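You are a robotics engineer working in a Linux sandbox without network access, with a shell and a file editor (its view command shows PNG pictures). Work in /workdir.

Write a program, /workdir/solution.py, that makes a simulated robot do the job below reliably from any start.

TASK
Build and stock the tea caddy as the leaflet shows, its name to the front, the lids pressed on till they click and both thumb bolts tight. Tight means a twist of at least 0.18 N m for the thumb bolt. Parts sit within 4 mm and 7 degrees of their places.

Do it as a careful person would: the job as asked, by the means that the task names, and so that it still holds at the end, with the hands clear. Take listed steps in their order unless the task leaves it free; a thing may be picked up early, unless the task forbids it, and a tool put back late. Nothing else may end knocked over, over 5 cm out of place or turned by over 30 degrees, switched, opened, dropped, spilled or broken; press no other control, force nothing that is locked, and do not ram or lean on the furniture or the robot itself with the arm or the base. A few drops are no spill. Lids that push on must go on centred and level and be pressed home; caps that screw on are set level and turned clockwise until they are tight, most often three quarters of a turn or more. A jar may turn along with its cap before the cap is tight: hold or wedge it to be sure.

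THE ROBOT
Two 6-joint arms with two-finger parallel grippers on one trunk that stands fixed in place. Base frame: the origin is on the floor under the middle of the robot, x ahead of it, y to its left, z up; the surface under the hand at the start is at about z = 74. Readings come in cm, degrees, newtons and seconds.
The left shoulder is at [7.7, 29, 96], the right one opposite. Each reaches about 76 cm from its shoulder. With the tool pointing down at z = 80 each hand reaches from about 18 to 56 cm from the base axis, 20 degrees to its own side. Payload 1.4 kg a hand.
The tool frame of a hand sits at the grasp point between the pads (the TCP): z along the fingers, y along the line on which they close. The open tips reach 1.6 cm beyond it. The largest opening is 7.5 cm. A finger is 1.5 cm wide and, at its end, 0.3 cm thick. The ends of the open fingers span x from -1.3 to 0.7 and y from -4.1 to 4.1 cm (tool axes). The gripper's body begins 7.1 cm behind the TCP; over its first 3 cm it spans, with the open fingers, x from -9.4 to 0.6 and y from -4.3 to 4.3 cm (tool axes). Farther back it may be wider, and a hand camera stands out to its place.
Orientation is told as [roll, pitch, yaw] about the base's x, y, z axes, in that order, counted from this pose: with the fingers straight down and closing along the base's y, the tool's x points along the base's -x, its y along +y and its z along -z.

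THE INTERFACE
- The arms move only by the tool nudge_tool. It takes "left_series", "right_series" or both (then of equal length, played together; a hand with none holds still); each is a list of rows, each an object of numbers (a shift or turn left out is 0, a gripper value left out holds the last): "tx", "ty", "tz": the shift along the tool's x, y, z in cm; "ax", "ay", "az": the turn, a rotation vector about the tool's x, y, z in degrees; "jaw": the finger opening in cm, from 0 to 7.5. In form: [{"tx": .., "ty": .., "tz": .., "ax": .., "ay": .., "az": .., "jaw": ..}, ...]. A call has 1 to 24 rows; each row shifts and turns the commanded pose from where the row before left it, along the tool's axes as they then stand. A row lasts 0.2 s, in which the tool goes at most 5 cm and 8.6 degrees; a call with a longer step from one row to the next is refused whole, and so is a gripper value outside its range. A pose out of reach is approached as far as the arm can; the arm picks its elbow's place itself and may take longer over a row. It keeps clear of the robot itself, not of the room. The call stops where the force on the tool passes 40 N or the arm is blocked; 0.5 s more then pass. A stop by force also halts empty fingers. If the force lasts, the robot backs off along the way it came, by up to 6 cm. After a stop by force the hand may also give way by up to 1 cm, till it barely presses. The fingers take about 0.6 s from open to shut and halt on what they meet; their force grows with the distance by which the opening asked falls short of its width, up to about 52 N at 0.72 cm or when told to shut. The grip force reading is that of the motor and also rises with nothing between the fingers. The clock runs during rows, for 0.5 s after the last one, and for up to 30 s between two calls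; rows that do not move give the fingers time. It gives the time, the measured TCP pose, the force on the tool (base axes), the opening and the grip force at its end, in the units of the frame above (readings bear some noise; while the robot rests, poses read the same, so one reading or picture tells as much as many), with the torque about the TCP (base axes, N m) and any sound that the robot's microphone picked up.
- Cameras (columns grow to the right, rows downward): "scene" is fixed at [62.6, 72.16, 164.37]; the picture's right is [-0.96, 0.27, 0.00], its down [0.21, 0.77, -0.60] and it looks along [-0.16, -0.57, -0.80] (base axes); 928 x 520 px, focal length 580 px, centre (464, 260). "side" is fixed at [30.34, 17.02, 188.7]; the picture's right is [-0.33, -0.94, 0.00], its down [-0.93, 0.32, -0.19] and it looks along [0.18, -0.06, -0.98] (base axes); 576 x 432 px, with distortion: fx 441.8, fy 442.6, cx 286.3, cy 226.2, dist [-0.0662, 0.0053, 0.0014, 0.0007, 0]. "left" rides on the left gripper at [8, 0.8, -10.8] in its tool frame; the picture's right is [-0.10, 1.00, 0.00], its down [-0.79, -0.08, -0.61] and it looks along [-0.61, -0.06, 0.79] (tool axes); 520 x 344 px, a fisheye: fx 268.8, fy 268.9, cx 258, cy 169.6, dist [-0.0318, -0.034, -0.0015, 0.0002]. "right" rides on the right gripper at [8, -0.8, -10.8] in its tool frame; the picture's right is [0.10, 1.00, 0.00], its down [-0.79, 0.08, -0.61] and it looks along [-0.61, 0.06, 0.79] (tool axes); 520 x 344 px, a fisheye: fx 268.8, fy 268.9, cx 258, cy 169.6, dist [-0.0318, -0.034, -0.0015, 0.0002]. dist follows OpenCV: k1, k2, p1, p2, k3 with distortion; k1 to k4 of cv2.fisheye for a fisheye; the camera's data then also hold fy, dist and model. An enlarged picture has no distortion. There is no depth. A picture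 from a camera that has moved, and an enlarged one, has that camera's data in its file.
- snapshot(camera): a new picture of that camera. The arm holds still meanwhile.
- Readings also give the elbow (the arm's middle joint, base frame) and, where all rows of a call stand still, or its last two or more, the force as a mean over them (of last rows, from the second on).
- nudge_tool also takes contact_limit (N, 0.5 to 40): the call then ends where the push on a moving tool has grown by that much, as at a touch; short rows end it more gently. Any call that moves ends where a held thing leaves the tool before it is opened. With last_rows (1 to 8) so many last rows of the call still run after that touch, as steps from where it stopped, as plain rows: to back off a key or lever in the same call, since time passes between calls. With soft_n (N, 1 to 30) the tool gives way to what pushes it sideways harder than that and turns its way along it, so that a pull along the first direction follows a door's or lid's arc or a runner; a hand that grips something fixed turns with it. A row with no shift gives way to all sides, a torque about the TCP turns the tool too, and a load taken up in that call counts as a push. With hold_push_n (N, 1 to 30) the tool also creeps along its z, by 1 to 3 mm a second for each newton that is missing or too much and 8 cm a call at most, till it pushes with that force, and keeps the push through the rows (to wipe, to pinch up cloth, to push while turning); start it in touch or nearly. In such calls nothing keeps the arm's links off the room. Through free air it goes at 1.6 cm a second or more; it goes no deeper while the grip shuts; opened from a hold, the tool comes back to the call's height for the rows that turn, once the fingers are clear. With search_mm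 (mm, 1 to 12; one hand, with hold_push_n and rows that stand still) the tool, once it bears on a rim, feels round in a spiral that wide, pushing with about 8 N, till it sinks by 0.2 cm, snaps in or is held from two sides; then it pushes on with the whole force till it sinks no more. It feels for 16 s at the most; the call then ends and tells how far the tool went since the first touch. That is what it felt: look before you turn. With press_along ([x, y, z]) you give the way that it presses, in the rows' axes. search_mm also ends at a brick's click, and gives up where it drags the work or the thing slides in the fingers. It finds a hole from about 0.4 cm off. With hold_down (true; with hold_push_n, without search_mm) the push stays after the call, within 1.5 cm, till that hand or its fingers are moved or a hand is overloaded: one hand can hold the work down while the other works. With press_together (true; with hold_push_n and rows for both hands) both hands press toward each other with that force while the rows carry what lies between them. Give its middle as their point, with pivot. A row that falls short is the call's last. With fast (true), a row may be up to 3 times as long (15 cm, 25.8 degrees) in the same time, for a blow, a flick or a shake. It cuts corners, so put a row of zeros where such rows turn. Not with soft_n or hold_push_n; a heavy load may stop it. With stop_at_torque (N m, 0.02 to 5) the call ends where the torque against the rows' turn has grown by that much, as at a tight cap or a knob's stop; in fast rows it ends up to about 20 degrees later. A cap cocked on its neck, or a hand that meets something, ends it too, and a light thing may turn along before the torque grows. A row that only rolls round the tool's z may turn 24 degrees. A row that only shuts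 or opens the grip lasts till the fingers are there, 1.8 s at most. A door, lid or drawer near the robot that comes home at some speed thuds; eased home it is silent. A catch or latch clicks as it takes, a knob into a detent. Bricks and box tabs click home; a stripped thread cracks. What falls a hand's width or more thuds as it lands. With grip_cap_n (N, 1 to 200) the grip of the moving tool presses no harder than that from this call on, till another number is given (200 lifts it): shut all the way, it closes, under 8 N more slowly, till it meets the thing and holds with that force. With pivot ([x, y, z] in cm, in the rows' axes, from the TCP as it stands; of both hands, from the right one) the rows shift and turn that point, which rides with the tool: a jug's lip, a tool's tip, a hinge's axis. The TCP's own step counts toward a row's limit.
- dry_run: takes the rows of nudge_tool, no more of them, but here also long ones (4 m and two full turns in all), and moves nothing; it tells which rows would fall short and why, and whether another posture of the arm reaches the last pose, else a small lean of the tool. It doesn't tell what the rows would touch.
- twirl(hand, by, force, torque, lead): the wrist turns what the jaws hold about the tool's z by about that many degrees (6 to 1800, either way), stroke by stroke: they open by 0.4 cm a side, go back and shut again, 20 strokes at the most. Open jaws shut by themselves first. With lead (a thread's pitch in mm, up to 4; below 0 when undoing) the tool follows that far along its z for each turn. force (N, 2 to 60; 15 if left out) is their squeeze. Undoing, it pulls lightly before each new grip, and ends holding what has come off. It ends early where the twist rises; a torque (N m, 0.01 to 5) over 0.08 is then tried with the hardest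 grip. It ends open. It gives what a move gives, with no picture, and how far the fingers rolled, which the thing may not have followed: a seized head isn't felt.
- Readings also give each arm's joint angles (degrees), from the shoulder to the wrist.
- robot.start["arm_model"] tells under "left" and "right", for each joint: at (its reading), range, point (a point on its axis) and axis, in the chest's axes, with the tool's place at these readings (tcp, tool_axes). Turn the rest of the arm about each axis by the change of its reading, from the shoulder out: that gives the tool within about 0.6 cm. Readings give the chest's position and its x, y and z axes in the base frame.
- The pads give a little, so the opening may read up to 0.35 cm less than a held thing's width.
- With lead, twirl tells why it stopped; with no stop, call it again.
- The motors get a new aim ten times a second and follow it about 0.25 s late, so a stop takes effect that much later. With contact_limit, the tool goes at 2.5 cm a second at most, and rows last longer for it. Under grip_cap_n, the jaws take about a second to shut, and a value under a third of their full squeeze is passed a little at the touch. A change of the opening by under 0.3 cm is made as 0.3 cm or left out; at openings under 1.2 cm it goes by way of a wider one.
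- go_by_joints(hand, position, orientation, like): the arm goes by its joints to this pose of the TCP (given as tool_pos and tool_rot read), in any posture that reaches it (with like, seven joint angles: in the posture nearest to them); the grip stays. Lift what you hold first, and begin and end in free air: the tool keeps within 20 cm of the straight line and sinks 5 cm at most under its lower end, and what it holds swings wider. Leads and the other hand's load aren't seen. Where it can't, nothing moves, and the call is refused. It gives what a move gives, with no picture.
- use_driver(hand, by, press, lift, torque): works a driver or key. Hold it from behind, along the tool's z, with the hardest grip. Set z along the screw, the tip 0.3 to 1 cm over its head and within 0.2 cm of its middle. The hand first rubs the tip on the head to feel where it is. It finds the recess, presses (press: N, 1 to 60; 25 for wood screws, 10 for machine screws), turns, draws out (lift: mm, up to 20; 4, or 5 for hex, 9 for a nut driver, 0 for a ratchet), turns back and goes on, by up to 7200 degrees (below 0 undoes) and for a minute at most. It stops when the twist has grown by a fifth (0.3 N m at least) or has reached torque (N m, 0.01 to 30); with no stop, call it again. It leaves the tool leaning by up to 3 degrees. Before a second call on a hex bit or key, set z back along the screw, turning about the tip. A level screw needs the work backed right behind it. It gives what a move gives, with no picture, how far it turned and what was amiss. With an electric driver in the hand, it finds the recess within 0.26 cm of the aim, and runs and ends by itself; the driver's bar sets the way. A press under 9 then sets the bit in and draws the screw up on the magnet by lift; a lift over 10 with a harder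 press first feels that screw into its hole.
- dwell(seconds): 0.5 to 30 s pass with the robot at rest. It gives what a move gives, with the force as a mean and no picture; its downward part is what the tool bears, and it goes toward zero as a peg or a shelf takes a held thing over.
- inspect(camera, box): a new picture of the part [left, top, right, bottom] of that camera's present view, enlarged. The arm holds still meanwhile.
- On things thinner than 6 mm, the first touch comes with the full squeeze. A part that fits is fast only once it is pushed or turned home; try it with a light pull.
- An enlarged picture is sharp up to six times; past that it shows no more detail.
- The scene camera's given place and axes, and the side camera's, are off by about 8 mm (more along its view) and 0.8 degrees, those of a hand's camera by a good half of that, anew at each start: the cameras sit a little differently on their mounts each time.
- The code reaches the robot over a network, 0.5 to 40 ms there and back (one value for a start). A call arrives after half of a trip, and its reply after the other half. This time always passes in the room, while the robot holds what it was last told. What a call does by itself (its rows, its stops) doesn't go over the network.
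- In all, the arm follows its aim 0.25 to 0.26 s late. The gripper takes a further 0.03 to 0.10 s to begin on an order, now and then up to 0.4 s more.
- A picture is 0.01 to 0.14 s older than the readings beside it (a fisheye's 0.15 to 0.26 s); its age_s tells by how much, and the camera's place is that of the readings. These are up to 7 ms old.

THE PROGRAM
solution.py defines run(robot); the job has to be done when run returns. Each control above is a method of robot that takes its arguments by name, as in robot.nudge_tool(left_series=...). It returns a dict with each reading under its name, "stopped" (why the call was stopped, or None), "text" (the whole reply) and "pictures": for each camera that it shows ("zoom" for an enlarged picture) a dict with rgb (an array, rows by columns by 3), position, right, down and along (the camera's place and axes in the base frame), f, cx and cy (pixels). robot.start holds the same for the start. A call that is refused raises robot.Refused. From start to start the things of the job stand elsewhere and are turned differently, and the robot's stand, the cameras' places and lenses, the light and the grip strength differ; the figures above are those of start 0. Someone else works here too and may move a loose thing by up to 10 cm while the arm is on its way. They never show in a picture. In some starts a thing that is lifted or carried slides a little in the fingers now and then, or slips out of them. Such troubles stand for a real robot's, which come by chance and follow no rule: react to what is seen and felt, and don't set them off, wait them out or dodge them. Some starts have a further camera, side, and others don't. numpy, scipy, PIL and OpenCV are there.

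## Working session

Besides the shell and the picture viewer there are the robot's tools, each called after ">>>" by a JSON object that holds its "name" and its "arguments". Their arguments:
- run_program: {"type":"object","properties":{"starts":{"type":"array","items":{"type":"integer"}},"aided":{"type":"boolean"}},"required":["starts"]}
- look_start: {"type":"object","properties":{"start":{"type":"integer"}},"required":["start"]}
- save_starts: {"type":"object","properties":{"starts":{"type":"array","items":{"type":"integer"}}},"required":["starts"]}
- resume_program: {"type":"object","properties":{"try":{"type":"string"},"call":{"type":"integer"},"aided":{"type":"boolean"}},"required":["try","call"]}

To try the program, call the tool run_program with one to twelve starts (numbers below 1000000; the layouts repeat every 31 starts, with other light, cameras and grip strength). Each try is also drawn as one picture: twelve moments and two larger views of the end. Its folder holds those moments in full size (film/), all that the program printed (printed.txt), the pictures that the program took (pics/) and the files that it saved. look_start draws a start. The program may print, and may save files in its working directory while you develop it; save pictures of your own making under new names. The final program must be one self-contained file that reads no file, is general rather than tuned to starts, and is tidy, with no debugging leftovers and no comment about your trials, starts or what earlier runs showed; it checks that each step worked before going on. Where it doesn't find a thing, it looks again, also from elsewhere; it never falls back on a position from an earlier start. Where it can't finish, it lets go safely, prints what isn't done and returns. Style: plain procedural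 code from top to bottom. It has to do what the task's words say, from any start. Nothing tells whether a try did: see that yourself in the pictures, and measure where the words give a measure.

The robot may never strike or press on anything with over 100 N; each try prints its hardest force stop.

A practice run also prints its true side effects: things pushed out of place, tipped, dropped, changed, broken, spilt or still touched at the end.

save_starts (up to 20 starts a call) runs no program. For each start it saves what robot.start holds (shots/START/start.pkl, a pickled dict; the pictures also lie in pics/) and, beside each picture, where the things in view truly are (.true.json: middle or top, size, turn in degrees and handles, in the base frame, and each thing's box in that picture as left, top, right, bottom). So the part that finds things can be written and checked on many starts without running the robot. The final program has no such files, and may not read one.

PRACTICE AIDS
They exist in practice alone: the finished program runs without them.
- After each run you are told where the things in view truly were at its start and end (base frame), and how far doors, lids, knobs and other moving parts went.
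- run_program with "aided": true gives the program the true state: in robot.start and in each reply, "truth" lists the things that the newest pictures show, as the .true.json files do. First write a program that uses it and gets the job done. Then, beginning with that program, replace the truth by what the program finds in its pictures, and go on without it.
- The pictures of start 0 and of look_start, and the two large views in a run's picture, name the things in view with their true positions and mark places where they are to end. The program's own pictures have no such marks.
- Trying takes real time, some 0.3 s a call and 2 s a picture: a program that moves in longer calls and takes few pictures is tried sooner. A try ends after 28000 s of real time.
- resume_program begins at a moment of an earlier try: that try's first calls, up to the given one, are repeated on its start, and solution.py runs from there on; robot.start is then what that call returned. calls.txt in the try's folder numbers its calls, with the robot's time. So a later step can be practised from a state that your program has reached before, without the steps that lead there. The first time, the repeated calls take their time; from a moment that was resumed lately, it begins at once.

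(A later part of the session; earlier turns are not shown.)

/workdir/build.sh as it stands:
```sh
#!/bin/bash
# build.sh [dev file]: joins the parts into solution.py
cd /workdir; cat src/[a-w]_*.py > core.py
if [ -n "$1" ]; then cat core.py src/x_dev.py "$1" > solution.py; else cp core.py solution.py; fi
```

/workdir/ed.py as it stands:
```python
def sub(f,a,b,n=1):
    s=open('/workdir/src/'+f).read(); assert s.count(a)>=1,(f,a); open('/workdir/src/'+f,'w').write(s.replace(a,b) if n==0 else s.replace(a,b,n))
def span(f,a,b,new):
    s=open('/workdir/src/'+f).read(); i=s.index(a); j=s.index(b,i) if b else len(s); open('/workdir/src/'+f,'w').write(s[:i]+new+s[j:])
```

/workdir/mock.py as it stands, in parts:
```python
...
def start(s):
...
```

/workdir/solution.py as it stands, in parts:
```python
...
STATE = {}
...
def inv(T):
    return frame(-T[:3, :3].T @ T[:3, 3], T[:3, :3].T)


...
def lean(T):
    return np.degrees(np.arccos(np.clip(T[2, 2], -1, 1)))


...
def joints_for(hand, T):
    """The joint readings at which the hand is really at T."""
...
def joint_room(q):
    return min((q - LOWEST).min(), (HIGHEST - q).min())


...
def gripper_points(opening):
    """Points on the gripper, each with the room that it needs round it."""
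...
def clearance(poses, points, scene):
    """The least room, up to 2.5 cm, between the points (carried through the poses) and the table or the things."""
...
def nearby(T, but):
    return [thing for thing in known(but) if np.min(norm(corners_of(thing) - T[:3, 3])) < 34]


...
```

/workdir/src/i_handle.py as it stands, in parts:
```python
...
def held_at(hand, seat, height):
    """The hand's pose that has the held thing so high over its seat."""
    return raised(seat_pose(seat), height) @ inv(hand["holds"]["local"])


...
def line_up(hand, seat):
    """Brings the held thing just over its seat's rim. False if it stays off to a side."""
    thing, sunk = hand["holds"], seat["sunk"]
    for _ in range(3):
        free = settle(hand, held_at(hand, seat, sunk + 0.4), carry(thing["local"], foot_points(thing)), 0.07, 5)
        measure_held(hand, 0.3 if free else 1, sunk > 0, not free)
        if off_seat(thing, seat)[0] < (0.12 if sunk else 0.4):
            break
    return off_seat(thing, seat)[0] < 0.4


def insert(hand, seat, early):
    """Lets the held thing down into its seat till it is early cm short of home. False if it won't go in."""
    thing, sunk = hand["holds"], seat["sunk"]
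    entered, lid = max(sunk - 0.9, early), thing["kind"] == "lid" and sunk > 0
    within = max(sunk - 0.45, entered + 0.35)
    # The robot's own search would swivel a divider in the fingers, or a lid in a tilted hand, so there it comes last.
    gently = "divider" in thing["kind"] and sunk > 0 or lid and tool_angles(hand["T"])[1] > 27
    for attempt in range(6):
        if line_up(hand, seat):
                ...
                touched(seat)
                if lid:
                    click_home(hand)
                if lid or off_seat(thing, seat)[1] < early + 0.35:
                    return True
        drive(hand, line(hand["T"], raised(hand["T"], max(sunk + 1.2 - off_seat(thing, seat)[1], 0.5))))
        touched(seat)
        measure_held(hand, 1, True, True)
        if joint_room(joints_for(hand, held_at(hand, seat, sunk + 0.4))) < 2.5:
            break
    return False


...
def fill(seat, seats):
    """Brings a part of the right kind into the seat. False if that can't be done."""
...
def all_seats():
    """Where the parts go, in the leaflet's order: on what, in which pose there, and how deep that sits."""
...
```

View /workdir/tmp/c22.png

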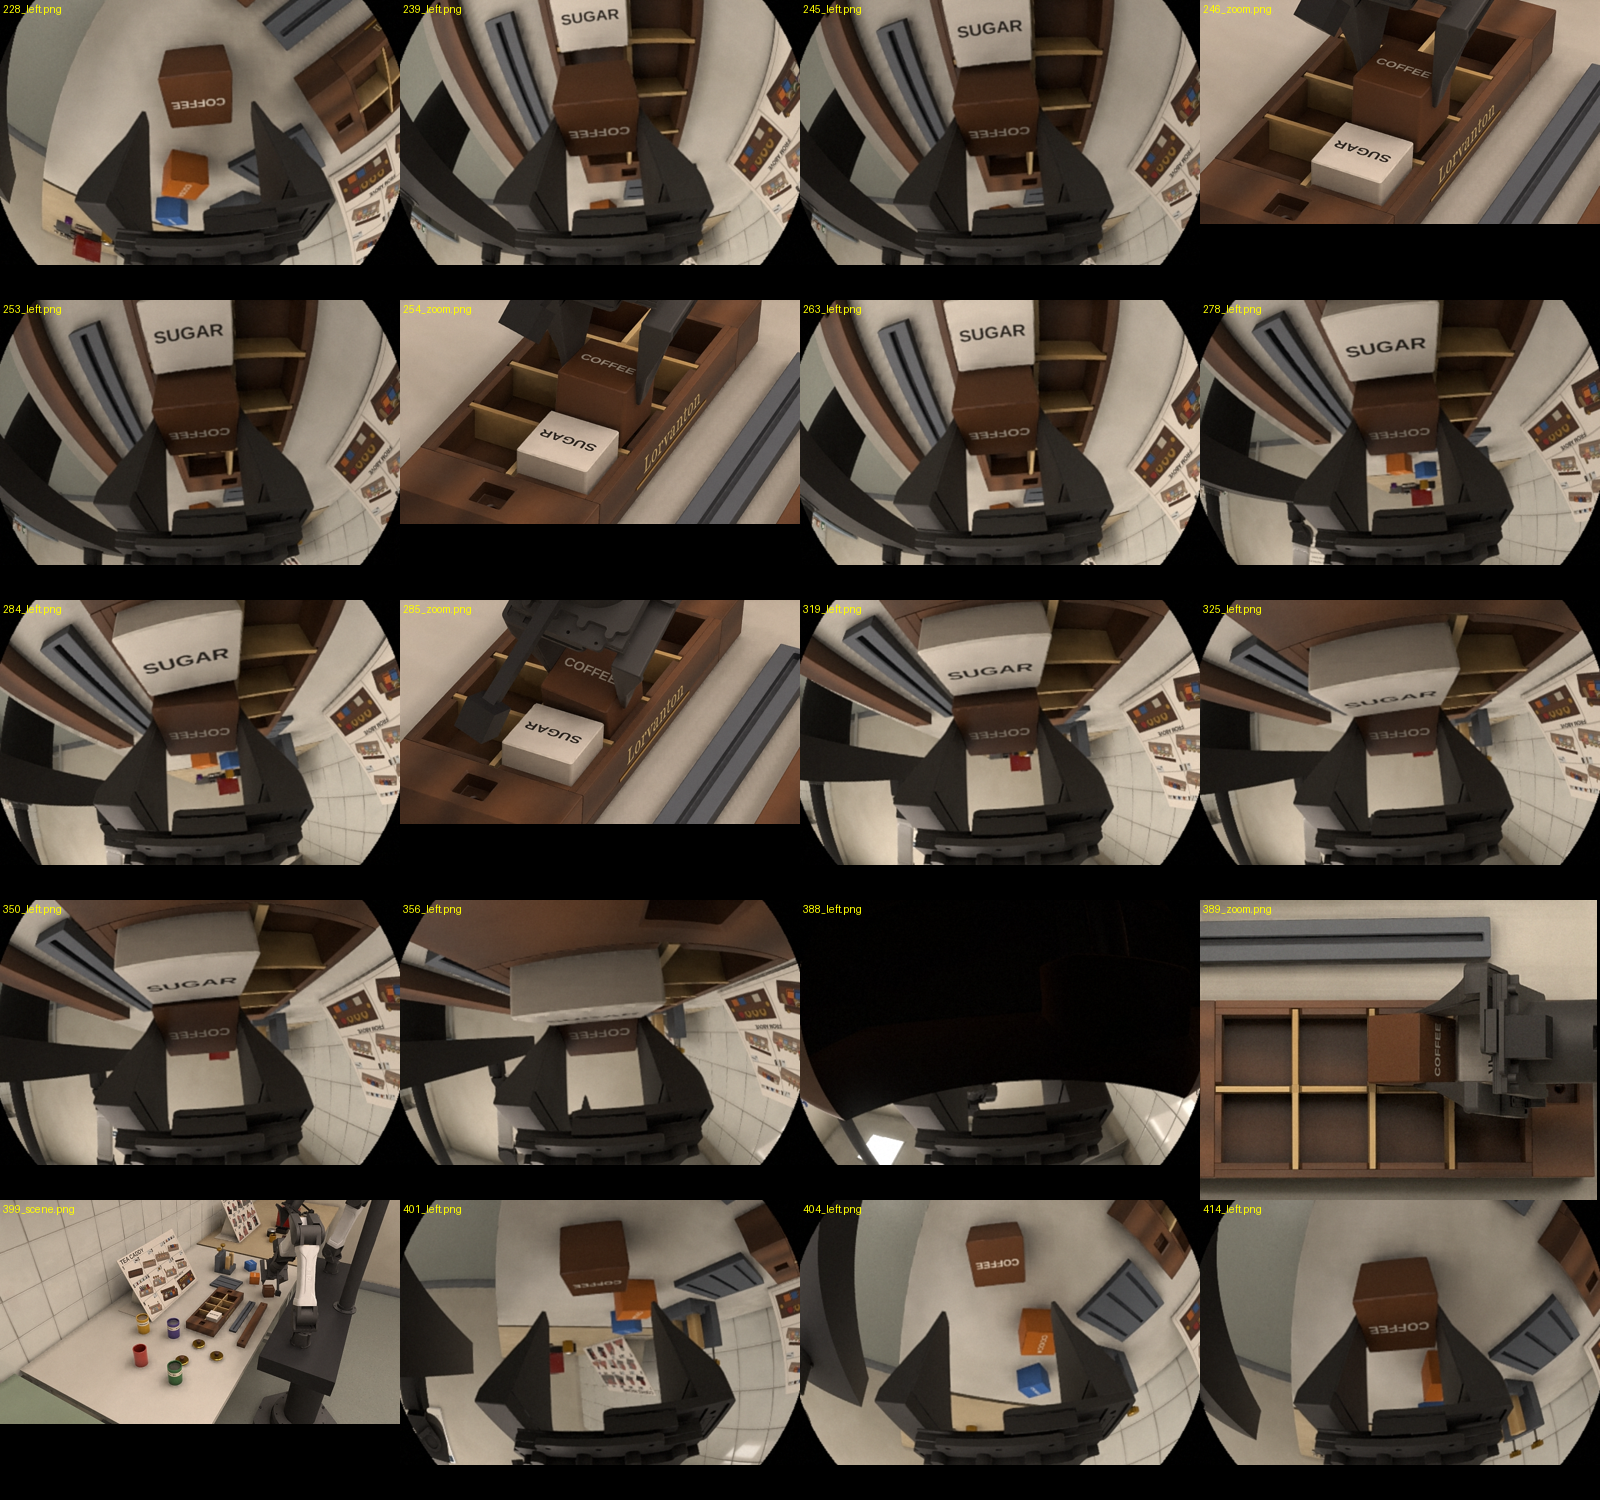

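```bash
cd /workdir && sed -n '/^def way_stations/,/^def fill/p' solution.py
```

```text
def way_stations(thing, goal, seats):
    """Seats where a thing on its way to the goal can be left for a new grip."""
    kind = thing["kind"]
    if kind in ("long divider", "short divider", "bolt"):
        holder, places, sunk = HOLDERS[kind]
        spots = [seat for seat in seats if seat["kind"] == kind and seat is not goal]
        spots += [dict(on=things_of(holder)[0], local=local, sunk=sunk) for local in places if kind != "bolt"]
        return [spot for spot in spots
                if all(norm((other["T"] - seat_pose(spot))[:2, 3]) > 1.5 for other in things_of(kind))]
    turn = heading(things_of("tray")[0]["T"][:, 0])
    return [dict(on=None, local=spin(turn, spot), sunk=0) for spot in free_spots(thing)]


def candidates(kind):
    return [thing for thing in known() if thing["kind"] == kind and not thing["done"] and not thing["lost"]]


def choose_move(seat, seats, failed):
    """The next move toward filling a seat, straight there or to a way station."""
    end, things = (seat_pose(seat), seat["sunk"]), candidates(seat["kind"])
    things = [thing for thing in things if norm((thing["T"] - end[0])[:3, 3]) < 3] or things
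    standing = [thing for thing in things if not has_fallen(thing)]
    moves = [dict(plan_move(thing, (thing["T"], thing["sunk"]), end, failed), seat=seat) for thing in standing]
    for thing in standing:
        for spot in way_stations(thing, seat, seats):
            stop, extra = (seat_pose(spot), spot["sunk"]), 1.2 if spot["sunk"] else 0.6
            if min(move["cost"] for move in moves) > 2.4:
                move = plan_move(thing, (thing["T"], thing["sunk"]), stop, failed)
                if move["cost"] < np.inf:
                    moves.append(dict(move, cost=move["cost"] + extra + plan_move(thing, stop, end)["cost"], seat=spot))
    for thing in filter(has_fallen, things):
        if len(failed) > 1 or all(move["cost"] == np.inf for move in moves):
            moves.append(plan_fetch(thing, [seat] + way_stations(thing, seat, seats), failed))
    return min(moves, key=lambda move: move["cost"], default=dict(cost=np.inf))


def lower_anyhow(hand):
    """Lowers a thing that hangs aslant in the fingers till it touches a free place. False if none is reached."""
    thing = hand["holds"]
    corners = carry(inv(hand["T"]), corners_of(thing))
    tilts = sorted(range(-20, 50, 10), key=lambda tilt: lean(tool(UP, 0, tilt) @ thing["local"]))
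    for tilt, spot in itertools.product(tilts, free_spots(thing)):
        turned = [tool(0 * UP, yaw, tilt) for yaw in range(-90, 91, 30)]
        poses = [frame(spot - np.r_[carry(T, corners).mean(0)[:2], carry(T, corners)[:, 2].min()]) @ T for T in turned]
        H = stance(hand, poses, 3, 7.5, known([thing]))[1]
        if H is not None and travel(hand, raised(H, 2)):
            return drive(hand, line(hand["T"], H, 0.5), True)
    return False


def set_down(hand, origin):
    """Gets rid of a thing that would not go into its seat: back where it came from, or else somewhere safe."""
    thing = hand["holds"]
    on_table = [dict(on=None, local=frame(spot), sunk=0) for spot in free_spots(thing)]
    for seat in [origin] + way_stations(thing, None, []) + on_table:
        if hand["holds"]:
            place(hand, seat)
    if hand["holds"] and lower_anyhow(hand):
        find_dropped(hand, [])


def find_dropped(hand, seats):
    """Looks where a thing has got to that slipped out: into one of these seats, or onto the table."""
    thing, hand["holds"] = hand["holds"], None
    T = thing["T"]
    set_jaw(hand, 7.5)
    drive(hand, line(hand["T"], within_reach(hand, raised(hand["T"], 4))))
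    for seat in seats:
        if norm((seat_pose(seat) - T)[:2, 3]) < 3:
            pose = min(alike(thing, seat_pose(seat)), key=lambda pose: norm(between(pose, T)[3:]))
            put(thing, pose, seat["on"], play(thing, 0.1, 1))
            thing["sunk"] = seat["sunk"]
            if look(hand, thing, [play(thing, 0.2, 2, 1)], None, True) > 0.5:
                return
    put(thing, spin(heading(T[:, 0]), (*T[:2, 3], TABLE)), None, sliding(3, 20))
    thing.update(sunk=0, lost=True)


def plan_drag(thing):
    """How to draw a thing in a little: the hand, its pose with the shut fingertips on the thing's top, and the shift.

    The stroke is too short to overturn a carton, and goes along its diagonal if it can.
    """
    hand = STATE["hands"]["left" if thing["T"][1, 3] > 0 else "right"]
    top, scene = np.r_[middle_of(thing)[:2], corners_of(thing)[:, 2].max()], known([thing])
    out = unit((top - FOOT * [1, SIDE[hand["side"]], 1]) * [1, 1, 0])
    shifts = [shift for shift in (rot([0, 0, aside]) @ out * -3.2 for aside in (0, 20, -20, 45, -45))
              if top[0] > STATE["front"] + 12
              and clearance([raised(frame(shift) @ thing["T"], 1)], surface(thing["shape"], 0.6), scene) > 0]
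    shifts.sort(key=lambda shift: np.abs(shift @ thing["T"][:3, :3]).max() + shift @ out)
    for along, shift in itertools.product([0] if has_fallen(thing) else np.arange(1.6, -1.5, -0.4), shifts):
        poses = [tool(top + along * out, heading(out) + yaw, tilt) @ spin(roll) @ frame(-FINGER[0][0] * UP)
                 for yaw in (0, -12, 12) for tilt in range(30, 75, 5) for roll in (0, 45, -45, 75, -75)]
        poses = [T for T in poses if stance(hand, [raised(frame(shift) @ T, -0.1)], 2, 0, scene)[1] is not None]
        H = stance(hand, poses, 2, 0, scene)[1]
        if H is not None:
            return hand, H, shift
    return None


def drag(thing):
    """Draws a flat-topped thing that can't be gripped toward the robot. False if no finger gets onto it."""
    plan = thing["shape"]["symmetry"] and (is_stock(thing) or has_fallen(thing)) and plan_drag(thing)
    if plan:
        hand, H, shift = plan
        start = middle_of(thing)
        park(STATE["hands"][OTHER[hand["side"]]], [H])
        if travel(hand, within_reach(hand, raised(H, 3)), 0) and sight(hand, thing):
            H = raised(frame(middle_of(thing) - start) @ H, -0.3)
            settle(hand, within_reach(hand, raised(H, 1.3)), within=0.2)
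            drive(hand, line(hand["T"], H, 0.3) + line(H, frame(shift) @ H, 0.2), True)
            drive(hand, line(hand["T"], raised(hand["T"], 3)))
            put(thing, frame(shift / 2) @ thing["T"], None, sliding(1, 8), frame(middle_of(thing)))
            sight(hand, thing)
    return bool(plan)


def sits_in(thing, seat):
    """Whether a thing that has been put down is where the seat wants it."""
    return not thing["lost"] and thing["on"] is seat["on"] and any(
        is_home(thing, dict(seat, local=local)) for local in alike(thing, seat["local"]))


def carry_out(move):
    """Makes a move. Gives the seat that the thing has got into, or None."""
    thing, seat = move["thing"], move["seat"]
    origin, STATE["heard"] = dict(on=thing["on"], local=thing["local"], sunk=thing["sunk"]), ""
    try:
        if pick(move):
            seat = hand_over(move["hand"], move["choices"]) if "choices" in move else seat
            if seat and place(thing["on"], seat):
                return seat
            if is_held(thing):
                set_down(thing["on"], origin)
    except Dropped:
        find_dropped(thing["on"], [origin, move["seat"]])
        if has_clicked(thing) or thing["kind"] != "lid" and sits_in(thing, move["seat"]):
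            return move["seat"]
    return None


def fill(seat, seats):
```

```bash
cd /workdir && sed -n '/^def stance/,/^def new_move/p' solution.py | head -120; sed -n '/^def measure_held/,/^def [a-z_]*(.*$/p' solution.py | head -50; grep -n "^def angle\|^def turn_of\|^def unscrew\|^def gap\|^def differ" solution.py; sed -n 20,75p solution.py
```

```text
def stance(hand, poses, rise, opening, scene, way=UP):
    """The best of these hand poses to come down on from rise above (or from another way), with its cost."""
    options = [(strain(hand, T), T) for T in poses]
    options = [(max(cost, strain(hand, raised(T, rise, way))), T) for cost, T in options if cost < np.inf]
    points, best = gripper_points(opening), (np.inf, None)
    for cost, T in sorted(options, key=FIRST):
        if cost >= best[0]:
            break
        # The arm shuns the plate by its readings, which differ from where it really is.
        shunned = dict(PLATE, T=T @ inv(forward(joints_for(hand, T), hand["side"])))
        if (clearance([raised(T, 2, way)], SIGHT_LINE, [PLATE]) > 0
                and clearance([raised(T, step, way) for step in (0, 1, 2.5, rise)], points, scene + [shunned]) > 0):
            room = clearance([np.eye(4)], np.c_[arm_line(hand, T)[1:3].reshape(-1, 3), [ARM_RADIUS] * 16], scene)
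            cost += max(0, 1.5 - room) if room > 0 else np.inf
            cost += 0.6 * max(0, 1 - clearance([raised(T, 2, way)], points, scene))
            cost += max(0, 0.7 - clearance([T], points[points[:, 2] < -3], [PLATE, shunned]))
            best = min(best, (cost, T), key=FIRST)
    return best


def seat_pose(seat):
    return seat["on"]["T"] @ seat["local"] if seat["on"] else seat["local"]


def alike(thing, T):
    """The poses that come to the same for this thing."""
    return [T @ spin(turn) for turn in range(0, 360, thing["shape"]["symmetry"] or 15)]


def nearby(T, but):
    return [thing for thing in known(but) if np.min(norm(corners_of(thing) - T[:3, 3])) < 34]


def pick_stance(hand, thing, T, sunk, G):
    return stance(hand, [pose @ G for pose in alike(thing, T)], max(sunk, grip_depth(thing)) + 1.5,
                  wide_opening(GRIPS[thing["kind"]][0]), nearby(T, [thing]) + [dict(T=T, shape=thing["shape"])])


def place_stance(hand, thing, T, sunk, G):
    """Like stance, but it may let go of a part a little early where the fingers have no room; gives that too."""
    for early in (0, 0.6, 1.2, 1.7) if sunk > 2 and is_stock(thing) else (0,):
        cost, H = stance(hand, [raised(pose, early) @ G for pose in alike(thing, T)], sunk + HOVER + 1 - early,
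                         loose_opening(GRIPS[thing["kind"]][0]), nearby(T, [thing]))
        if H is not None:
            return cost + 0.5 * early, H, early
    return np.inf, None, 0


def like_failed(H, failed):
    """What a hand's pose costs for being like those of moves that have failed."""
    return sum(np.exp(-norm(between(H, move["H"]) / np.repeat([3, 15], 3))) for move in failed)


def new_move(cost, hand, thing, T, H, end):
def measure_held(hand, slip, from_side, jolted=False):
    """Measures how the held thing sits in the fingers, and where the things round it are."""
    thing = hand["holds"]
    # Between the pads, a part with flat faces can only slide and swivel.
    rock = 0.2 if thing["shape"]["symmetry"] else 1
    doubts = [slip * np.array([0.2, 0.04 * rock, 0.2, 0.4 * rock, 2.5, 0.4 * rock]),
              np.array([0.8, 0.1 * rock, 0.8, rock, 8, rock])]
    return look(hand, thing, doubts, hand["T"] @ frame(PAD), from_side or is_long(thing), jolted=jolted)


def reach(move):
STATE = {}


# ---------------------------------------------------------------- geometry

def rot(v):
    return cv2.Rodrigues(np.radians(np.array(v, float)))[0]


def rvec(R):
    return Rotation.from_matrix(R).as_rotvec(degrees=True)


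def frame(p=(0, 0, 0), R=np.eye(3)):
    T = np.eye(4)
    T[:3, :3], T[:3, 3] = R, p
    return T


def inv(T):
    return frame(-T[:3, :3].T @ T[:3, 3], T[:3, :3].T)


def spin(yaw, p=(0, 0, 0)):
    return frame(p, rot([0, 0, yaw]))


def raised(T, height, way=UP):
    return frame(height * way) @ T


def screw(x):
    return frame(x[:3], rot(x[3:]))


def between(A, B):
    """The shift and turn from A to B, in A's axes."""
    D = inv(A) @ B
    return np.r_[D[:3, 3], rvec(D[:3, :3])]


def adjoint(T):
    """Turns a small motion in T's own axes into one in the axes that T is given in."""
    (x, y, z), A = np.radians(T[:3, 3]), np.zeros((6, 6))
    A[:3, :3] = A[3:, 3:] = T[:3, :3]
    A[:3, 3:] = np.array([[0, -z, y], [z, 0, -x], [-y, x, 0]]) @ T[:3, :3]
    return A


def carry(T, P):
    return np.asarray(P, float) @ T[:3, :3].T + T[:3, 3]


def norm(v):
    return np.sqrt(np.einsum("...i,...i", v, v))
```

```bash
cd /workdir && sed -n '/^def clearance/,/^def [a-z_]*(.*$/p' solution.py | head -30; sed -n '/^def gripper_points/,/^def [a-z_]*(.*$/p' solution.py | head -24; grep -n "^def lean" -A3 solution.py; grep -n -B1 "^def gripper_points" solution.py; sed -n 40,70p mock.py
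```

```text
def clearance(poses, points, scene):
    """The least room, up to 2.5 cm, between the points (carried through the poses) and the table or the things."""
    P, room = np.vstack([carry(T, points[:, :3]) for T in poses]), np.tile(points[:, 3], len(poses))
    least = min(2.5, (P[:, 2] - TABLE - room).min())
    for thing in scene:
        Q, model = carry(inv(thing["T"]), P), thing["shape"]
        near = np.maximum(model["low"] - Q, Q - model["high"]).max(1) - room < least
        for solid in model["solids"] if near.any() else ():
            gap = (Q[near] @ solid["normals"].T - solid["limits"]).max(1)
            if solid["radius"]:
                gap = np.maximum(gap, norm(Q[near, :2] - solid["centre"]) - solid["radius"])
            least = min(least, (gap - room[near]).min())
    return least


def strain(hand, T):
def gripper_points(opening):
    """Points on the gripper, each with the room that it needs round it."""
    points = []
    for z in np.r_[1.65:-3.2:-0.45, -3.2:-6.4:-1.0]:
        back, front, thick = [np.interp(-z, [-s[0] for s in FINGER], [s[i] for s in FINGER]) for i in (1, 2, 3)]
        room = 0.08 + 0.06 * (1.65 - z)
        for part in np.linspace(0, 1, int((front - back) / (0.4 + room)) + 2):
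            points += [(back + part * (front - back), sign * (opening / 2 + y), z, room)
                       for sign in (-1, 1) for y in (0, 0.3 + part * (thick - 0.3))]
    points += [(x, y, z, 1.0) for x in np.linspace(-9.4, 0.6, 7) for y in np.linspace(-4.3, 4.3, 6) for z in (-7.1, -9)]
    points += [(x, y, z, 2.4) for x, z in ((8, -10.8), (8, -12.5), (4, -12.5)) for y in (-0.8, 0.8)]
    return np.array(points + [(-4.4, 0, -14, 4.8), (-4.4, 0, -18, 5.5)])


def clearance(poses, points, scene):
89:def lean(T):
90-    return np.degrees(np.arccos(np.clip(T[2, 2], -1, 1)))
91-
92-
1225-@functools.lru_cache(64)
1226:def gripper_points(opening):
    m=STATE['robot']=Mock(); DEV.update(log=open(f'/workdir/tmp/mock{s}.txt','w'),calls=0); STATE['reply']=m.reply()
    STATE['front']=min(corners_of(t)[:,0].min() for t in known()); tray=things_of('tray')[0]
    if tray['T'][1,0]>0: put(tray,tray['T']@spin(180),None,sliding(.1,.1))
    return m
if __name__=='__main__':
  for s in sys.argv[1:]:
    m=start(s); t0=time.time(); seats=all_seats()
    r=[fill(seat,seats) for seat in seats]
    for n in (18,19): m.turn=0; r.append(tighten(seats[n]))
    print(s,''.join('.X'[not x] for x in r),DEV['calls'],'%.0f'%m.t,'real %.0f'%(time.time()-t0),flush=True)
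```

```bash
cd /workdir && cp solution.py tmp/solution_045.py && cat > tmp/p.py <<'E'
from ed import *
sub('i_handle.py','''def insert(hand, seat, early):''','''def is_awkward(hand, seat, early, grip):
    """Whether the held thing has swivelled so far from this grip that the hand has no room to bring it home."""
    thing, points = hand["holds"], gripper_points(7.5)
    over, home = held_at(hand, seat, seat["sunk"] + 0.4), held_at(hand, seat, early)
    return (lean(inv(grip) @ thing["local"]) > 20 or joint_room(joints_for(hand, over)) < 2.5
            or clearance([home], points[points[:, 2] < -7], nearby(home, [thing])) < -0.3)


def insert(hand, seat, early):''')
sub('i_handle.py','''    thing, sunk = hand["holds"], seat["sunk"]
    entered, lid =''','''    thing, sunk, grip = hand["holds"], seat["sunk"], hand["holds"]["local"].copy()
    entered, lid =''')
sub('i_handle.py','''        if joint_room(joints_for(hand, held_at(hand, seat, sunk + 0.4))) < 2.5:
            break
    return False''','''        if is_awkward(hand, seat, early, grip):
            break
    return False''')
E
PYTHONPATH=. python3 tmp/p.py && ./build.sh && diff tmp/solution_045.py solution.py; cat > tmp/m2.py <<'E'
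import sys
src=open('/workdir/mock.py').read().split("if __name__")[0]
exec(src)
_ins=insert
def insert(hand,seat,early):
    t=hand['holds']; p=gripper_points(7.5); home=held_at(hand,seat,early)
    print(t['kind'], is_awkward(hand,seat,early,t['local'].copy()), '%.2f'%clearance([home],p[p[:,2]<-7],nearby(home,[t])), flush=True)
    STATE['heard']='snap'
    return _ins(hand,seat,early)
m=start(sys.argv[1]); seats=all_seats(); print([fill(s,seats) for s in seats])
E
export OMP_NUM_THREADS=1; (timeout 100 python3 tmp/m2.py 4 > tmp/m2a.txt 2>&1 & timeout 100 python3 tmp/m2.py 0 > tmp/m2b.txt 2>&1; wait); paste tmp/m2a.txt tmp/m2b.txt
```

```text
1837a1838,1845
> def is_awkward(hand, seat, early, grip):
>     """Whether the held thing has swivelled so far from this grip that the hand has no room to bring it home."""
>     thing, points = hand["holds"], gripper_points(7.5)
>     over, home = held_at(hand, seat, seat["sunk"] + 0.4), held_at(hand, seat, early)
>     return (lean(inv(grip) @ thing["local"]) > 20 or joint_room(joints_for(hand, over)) < 2.5
>             or clearance([home], points[points[:, 2] < -7], nearby(home, [thing])) < -0.3)
> 
> 
1840c1848
<     thing, sunk = hand["holds"], seat["sunk"]
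---
>     thing, sunk, grip = hand["holds"], seat["sunk"], hand["holds"]["local"].copy()
1868c1876
<         if joint_room(joints_for(hand, held_at(hand, seat, sunk + 0.4))) < 2.5:
---
>         if is_awkward(hand, seat, early, grip):
long divider False 2.50	long divider False 2.50
short divider False 2.50	short divider False 2.50
short divider False 2.50	short divider False 2.50
short divider False 2.50	short divider False 2.50
sugar False 2.50	short divider False 2.50
coffee False 2.50	sugar False 0.98
creamer False 2.50	sugar False 2.50
creamer False 2.50	coffee False 2.50
cocoa False 0.83	creamer False 1.36
black tea False 2.50	cocoa False 2.50
green tea False 2.50	black tea False 2.50
camomile False 2.50	green tea False 2.36
beaker False 2.50	camomile False 2.50
lid False 2.50	beaker False 1.50
lid False 2.50	lid False 2.50
lid False 2.50	lid False 2.50
post False 2.50	lid False 2.50
post False 2.50	post False 2.50
post False 2.50	post False 2.50
bar False 2.50	post False 2.50
bolt False 2.50	bar False 2.50
bolt False 2.50	bolt False 2.50
bolt False 2.50	bolt False 2.50
[True, True, True, True, True, True, True, True, True, True, True, True, True, True, True, True, True, True, True, True]	bolt False 2.50
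	[True, True, True, True, True, True, True, True, True, True, True, True, True, True, True, True, True, True, True, True]
```

>>> {"name": "run_program", "arguments": {"starts": [24,25,26,27], "aided": false}}

```text
start 24: the program ran to its end; ended at 1556 s after 1101 calls; force stops 0; side effects: none; picture: runs/046_start24/film.png
truly, at the start (base frame, cm): tea caddy middle [42.3, 4.5, 76.0], turned -90.0 degrees; long divider middle [30.0, 1.5, 75.8], turned -89.0 degrees; short divider middle [47.3, -15.9, 75.8], turned -94.0 degrees; short divider middle [47.0, -20.1, 75.8], turned -94.0 degrees; short divider middle [46.7, -24.3, 75.8], turned -94.0 degrees; sugar carton middle [69.7, -21.8, 76.3], turned -90.0 degrees; coffee carton middle [22.1, -30.8, 76.3], turned -160.0 degrees; creamer carton middle [57.6, -32.3, 76.3], turned 58.0 degrees; cocoa carton middle [30.0, -23.0, 76.3], turned 13.0 degrees; black tea tin middle [55.3, 43.3, 77.7], turned 179.0 degrees; green tea tin middle [41.5, 33.0, 77.7], turned 8.0 degrees; camomile tin middle [51.1, 28.8, 77.7], turned 142.0 degrees; spoon beaker middle [53.2, 12.8, 77.7], turned 99.0 degrees; handle post middle [41.3, -32.2, 79.2], turned -103.0 degrees; handle post middle [40.0, -37.6, 79.2], turned -103.0 degrees; handle bar middle [21.6, 6.7, 75.0], turned -93.0 degrees
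truly, at the end (base frame, cm): tea caddy middle [42.3, 4.5, 76.0], turned -90.0 degrees; short divider middle [42.3, -1.3, 76.6], turned -90.0 degrees; short divider middle [42.3, 4.5, 76.6], turned -90.0 degrees; short divider middle [42.3, 10.3, 76.6], turned -90.0 degrees; sugar carton middle [39.5, 13.2, 77.5], turned -90.0 degrees; coffee carton middle [39.5, 7.4, 77.5], turned 180.0 degrees; creamer carton middle [39.4, 1.6, 77.5], turned 179.0 degrees; cocoa carton middle [39.4, -4.1, 77.5], turned 89.0 degrees; black tea tin middle [45.2, 13.1, 78.9], turned 149.0 degrees; green tea tin middle [45.1, 7.5, 78.9], turned -52.0 degrees; camomile tin middle [45.3, 1.5, 78.9], turned 80.0 degrees; spoon beaker middle [45.1, -4.2, 78.9], turned 56.0 degrees; handle post middle [42.3, 18.7, 81.6], turned 0.0 degrees; handle post middle [42.3, -9.7, 81.6], turned -90.0 degrees; handle bar middle [42.3, 4.5, 86.8], turned -90.0 degrees; tin lid middle [45.1, 7.5, 83.2], turned -98.0 degrees
Long divider in place after 108 s.
Short divider in place after 168 s.
Short divider in place after 211 s.
Short divider in place after 272 s.
Sugar in place after 408 s.
Coffee in place after 495 s.
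Creamer in place after 562 s.
Cocoa in place after 610 s.
Black tea in place after 650 s.
Green tea in place after 688 s.
Camomile in place after 723 s.
Beaker in place after 762 s.
Lid in place after 809 s.
Lid in place after 854 s.
Lid in place after 906 s.
Post in place after 960 s.
Post in place after 1002 s.
Bar in place after 1046 s.
Bolt in place after 1117 s.
Bolt in place after 1159 s.
Bolt tight: 0.47 N m.
Bolt tight: 0.43 N m.
The tea caddy is built and stocked.

start 25: the program ran to its end; ended at 213 s after 143 calls; force stops 0; side effects: none; picture: runs/046_start25/film.png
truly, at the start (base frame, cm): tea caddy middle [51.5, -1.0, 76.0], turned -92.0 degrees; long divider middle [39.0, -7.2, 75.8], turned -91.0 degrees; short divider middle [56.8, -22.3, 75.8], turned -90.0 degrees; short divider middle [56.8, -26.5, 75.8], turned -90.0 degrees; short divider middle [56.8, -30.7, 75.8], turned -90.0 degrees; sugar carton middle [77.6, -37.0, 76.3], turned -63.0 degrees; coffee carton middle [57.2, -50.0, 76.3], turned 19.0 degrees; creamer carton middle [35.9, -44.5, 76.3], turned -38.0 degrees; cocoa carton middle [67.1, -15.4, 76.3], turned -161.0 degrees; black tea tin middle [69.2, 23.7, 77.7], turned -144.0 degrees; green tea tin middle [52.0, 26.7, 77.7], turned 145.0 degrees; camomile tin middle [65.9, 7.3, 77.7], turned 170.0 degrees; spoon beaker middle [34.7, 33.5, 77.7], turned -112.0 degrees; handle post middle [51.0, -36.7, 79.2], turned -87.0 degrees; handle post middle [51.3, -42.3, 79.2], turned -87.0 degrees; handle bar middle [32.7, 1.0, 75.0], turned -91.0 degrees
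truly, at the end (base frame, cm): tea caddy middle [51.5, -1.0, 76.0], turned -92.0 degrees; long divider middle [51.5, -1.0, 76.6], turned -92.0 degrees; short divider middle [51.5, -1.0, 76.6], turned -91.0 degrees; short divider middle [51.7, 4.8, 76.6], turned -91.0 degrees; short divider middle [56.7, -30.7, 75.8], turned -90.0 degrees; sugar carton middle [77.6, -37.0, 76.3], turned -63.0 degrees; coffee carton middle [57.2, -50.0, 76.3], turned 19.0 degrees; creamer carton middle [35.9, -44.5, 76.3], turned -38.0 degrees; cocoa carton middle [67.1, -15.4, 76.3], turned -161.0 degrees; black tea tin middle [69.2, 23.7, 77.7], turned -144.0 degrees; green tea tin middle [52.0, 26.7, 77.7], turned 145.0 degrees; camomile tin middle [65.9, 7.3, 77.7], turned 170.0 degrees; spoon beaker middle [34.7, 33.5, 77.7], turned -112.0 degrees; handle post middle [51.0, -36.7, 79.2], turned -87.0 degrees; handle post middle [51.3, -42.3, 79.2], turned -87.0 degrees; handle bar middle [32.7, 1.0, 75.0], turned -91.0 degrees
Long divider in place after 111 s.
Short divider in place after 155 s.
Short divider in place after 200 s.
Not done: short divider in place, sugar in place, coffee in place, creamer in place, cocoa in place, black tea in place, green tea in place, camomile in place, beaker in place, lid in place, lid in place, lid in place, post in place, post in place, bar in place, bolt in place, bolt in place, bolt tight, bolt tight.

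start 26: the program ran to its end; ended at 255 s after 188 calls; force stops 0; side effects: none; picture: runs/046_start26/film.png
truly, at the start (base frame, cm): tea caddy middle [46.5, -2.0, 76.0], turned -87.0 degrees; long divider middle [34.7, 0.5, 75.8], turned -95.0 degrees; short divider middle [49.7, -24.2, 75.8], turned -92.0 degrees; short divider middle [49.5, -28.4, 75.8], turned -92.0 degrees; short divider middle [49.4, -32.6, 75.8], turned -92.0 degrees; sugar carton middle [61.4, -10.3, 76.3], turned 157.0 degrees; coffee carton middle [31.1, -31.5, 76.3], turned -39.0 degrees; creamer carton middle [64.0, -41.7, 76.3], turned -152.0 degrees; cocoa carton middle [35.6, -42.8, 76.3], turned 80.0 degrees; black tea tin middle [61.4, 2.6, 77.7], turned 82.0 degrees; green tea tin middle [70.3, 18.3, 77.7], turned 65.0 degrees; camomile tin middle [53.4, 36.5, 77.7], turned -101.0 degrees; spoon beaker middle [62.8, 37.7, 77.7], turned -115.0 degrees; handle post middle [49.3, -41.0, 79.2], turned -87.0 degrees; handle post middle [49.6, -46.6, 79.2], turned -87.0 degrees; handle bar middle [27.6, -0.2, 75.0], turned -90.0 degrees
truly, at the end (base frame, cm): tea caddy middle [46.5, -2.0, 76.0], turned -87.0 degrees; long divider middle [48.4, -1.2, 76.9], turned -87.0 degrees; short divider middle [49.7, -24.2, 75.8], turned -92.0 degrees; short divider middle [49.5, -28.4, 75.8], turned -92.0 degrees; short divider middle [49.4, -32.6, 75.8], turned -92.0 degrees; sugar carton middle [61.4, -10.3, 76.3], turned 157.0 degrees; coffee carton middle [31.1, -31.5, 76.3], turned -39.0 degrees; creamer carton middle [64.0, -41.7, 76.3], turned -152.0 degrees; cocoa carton middle [35.6, -42.8, 76.3], turned 80.0 degrees; black tea tin middle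 [61.4, 2.6, 77.7], turned 82.0 degrees; green tea tin middle [70.3, 18.3, 77.7], turned 65.0 degrees; camomile tin middle [53.4, 36.5, 77.7], turned -101.0 degrees; spoon beaker middle [62.8, 37.7, 77.7], turned -115.0 degrees; handle post middle [49.3, -41.0, 79.2], turned -87.0 degrees; handle post middle [49.6, -46.6, 79.2], turned -87.0 degrees; handle bar middle [27.6, -0.2, 75.0], turned -90.0 degrees
Not done: long divider in place, short divider in place, short divider in place, short divider in place, sugar in place, coffee in place, creamer in place, cocoa in place, black tea in place, green tea in place, camomile in place, beaker in place, lid in place, lid in place, lid in place, post in place, post in place, bar in place, bolt in place, bolt in place, bolt tight, bolt tight.

start 27: the program ran to its end; ended at 1597 s after 1127 calls; force stops 0; side effects: none; picture: runs/046_start27/film.png
truly, at the start (base frame, cm): tea caddy middle [44.2, 16.6, 76.0], turned -87.0 degrees; long divider middle [30.9, 18.8, 75.8], turned -86.0 degrees; short divider middle [41.7, -6.1, 75.8], turned -75.0 degrees; short divider middle [42.8, -10.2, 75.8], turned -75.0 degrees; short divider middle [43.8, -14.3, 75.8], turned -75.0 degrees; sugar carton middle [58.7, -20.2, 76.3], turned 106.0 degrees; coffee carton middle [34.3, -30.7, 76.3], turned -101.0 degrees; creamer carton middle [26.4, -22.6, 76.3], turned -29.0 degrees; cocoa carton middle [27.9, -11.4, 76.3], turned 12.0 degrees; black tea tin middle [24.7, 48.9, 77.7], turned -44.0 degrees; green tea tin middle [41.1, 45.6, 77.7], turned 90.0 degrees; camomile tin middle [43.3, 54.0, 77.7], turned -39.0 degrees; spoon beaker middle [50.3, 41.3, 77.7], turned -143.0 degrees; handle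 post middle [46.3, -26.2, 79.2], turned -120.0 degrees; handle post middle [43.5, -31.0, 79.2], turned -120.0 degrees; handle bar middle [22.8, 16.9, 75.0], turned 89.0 degrees
truly, at the end (base frame, cm): tea caddy middle [43.7, 16.7, 76.0], turned -88.0 degrees; long divider middle [43.6, 16.7, 76.6], turned -88.0 degrees; short divider middle [43.5, 22.6, 76.6], turned -89.0 degrees; short divider middle [43.7, 16.7, 76.6], turned -89.0 degrees; short divider middle [43.8, 10.9, 76.6], turned -89.0 degrees; sugar carton middle [40.5, 25.3, 77.5], turned -88.0 degrees; coffee carton middle [40.7, 19.7, 77.5], turned -88.0 degrees; creamer carton middle [40.8, 13.8, 77.5], turned 1.0 degrees; cocoa carton middle [40.9, 7.9, 77.5], turned 2.0 degrees; black tea tin middle [46.4, 25.4, 78.9], turned -99.0 degrees; green tea tin middle [46.3, 19.7, 78.9], turned -1.0 degrees; camomile tin middle [46.6, 13.8, 78.9], turned -132.0 degrees; spoon beaker middle [46.7, 8.0, 78.9], turned 140.0 degrees; handle post middle [43.3, 30.9, 81.6], turned 2.0 degrees; handle post middle [44.0, 2.5, 81.6], turned -88.0 degrees; handle bar middle [43.7, 16.7, 86.8], turned 92.0 degrees
Long divider in place after 101 s.
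Short divider in place after 147 s.
Short divider in place after 189 s.
Short divider in place after 246 s.
Sugar in place after 366 s.
Coffee in place after 457 s.
Creamer in place after 499 s.
Cocoa in place after 547 s.
Black tea in place after 596 s.
Green tea in place after 663 s.
Camomile in place after 697 s.
Beaker in place after 736 s.
Lid in place after 780 s.
Lid in place after 836 s.
Lid in place after 875 s.
Post in place after 952 s.
Post in place after 995 s.
Bar in place after 1037 s.
Bolt in place after 1134 s.
Bolt in place after 1226 s.
Bolt tight: 0.44 N m.
Bolt tight: 0.46 N m.
The tea caddy is built and stocked.
```

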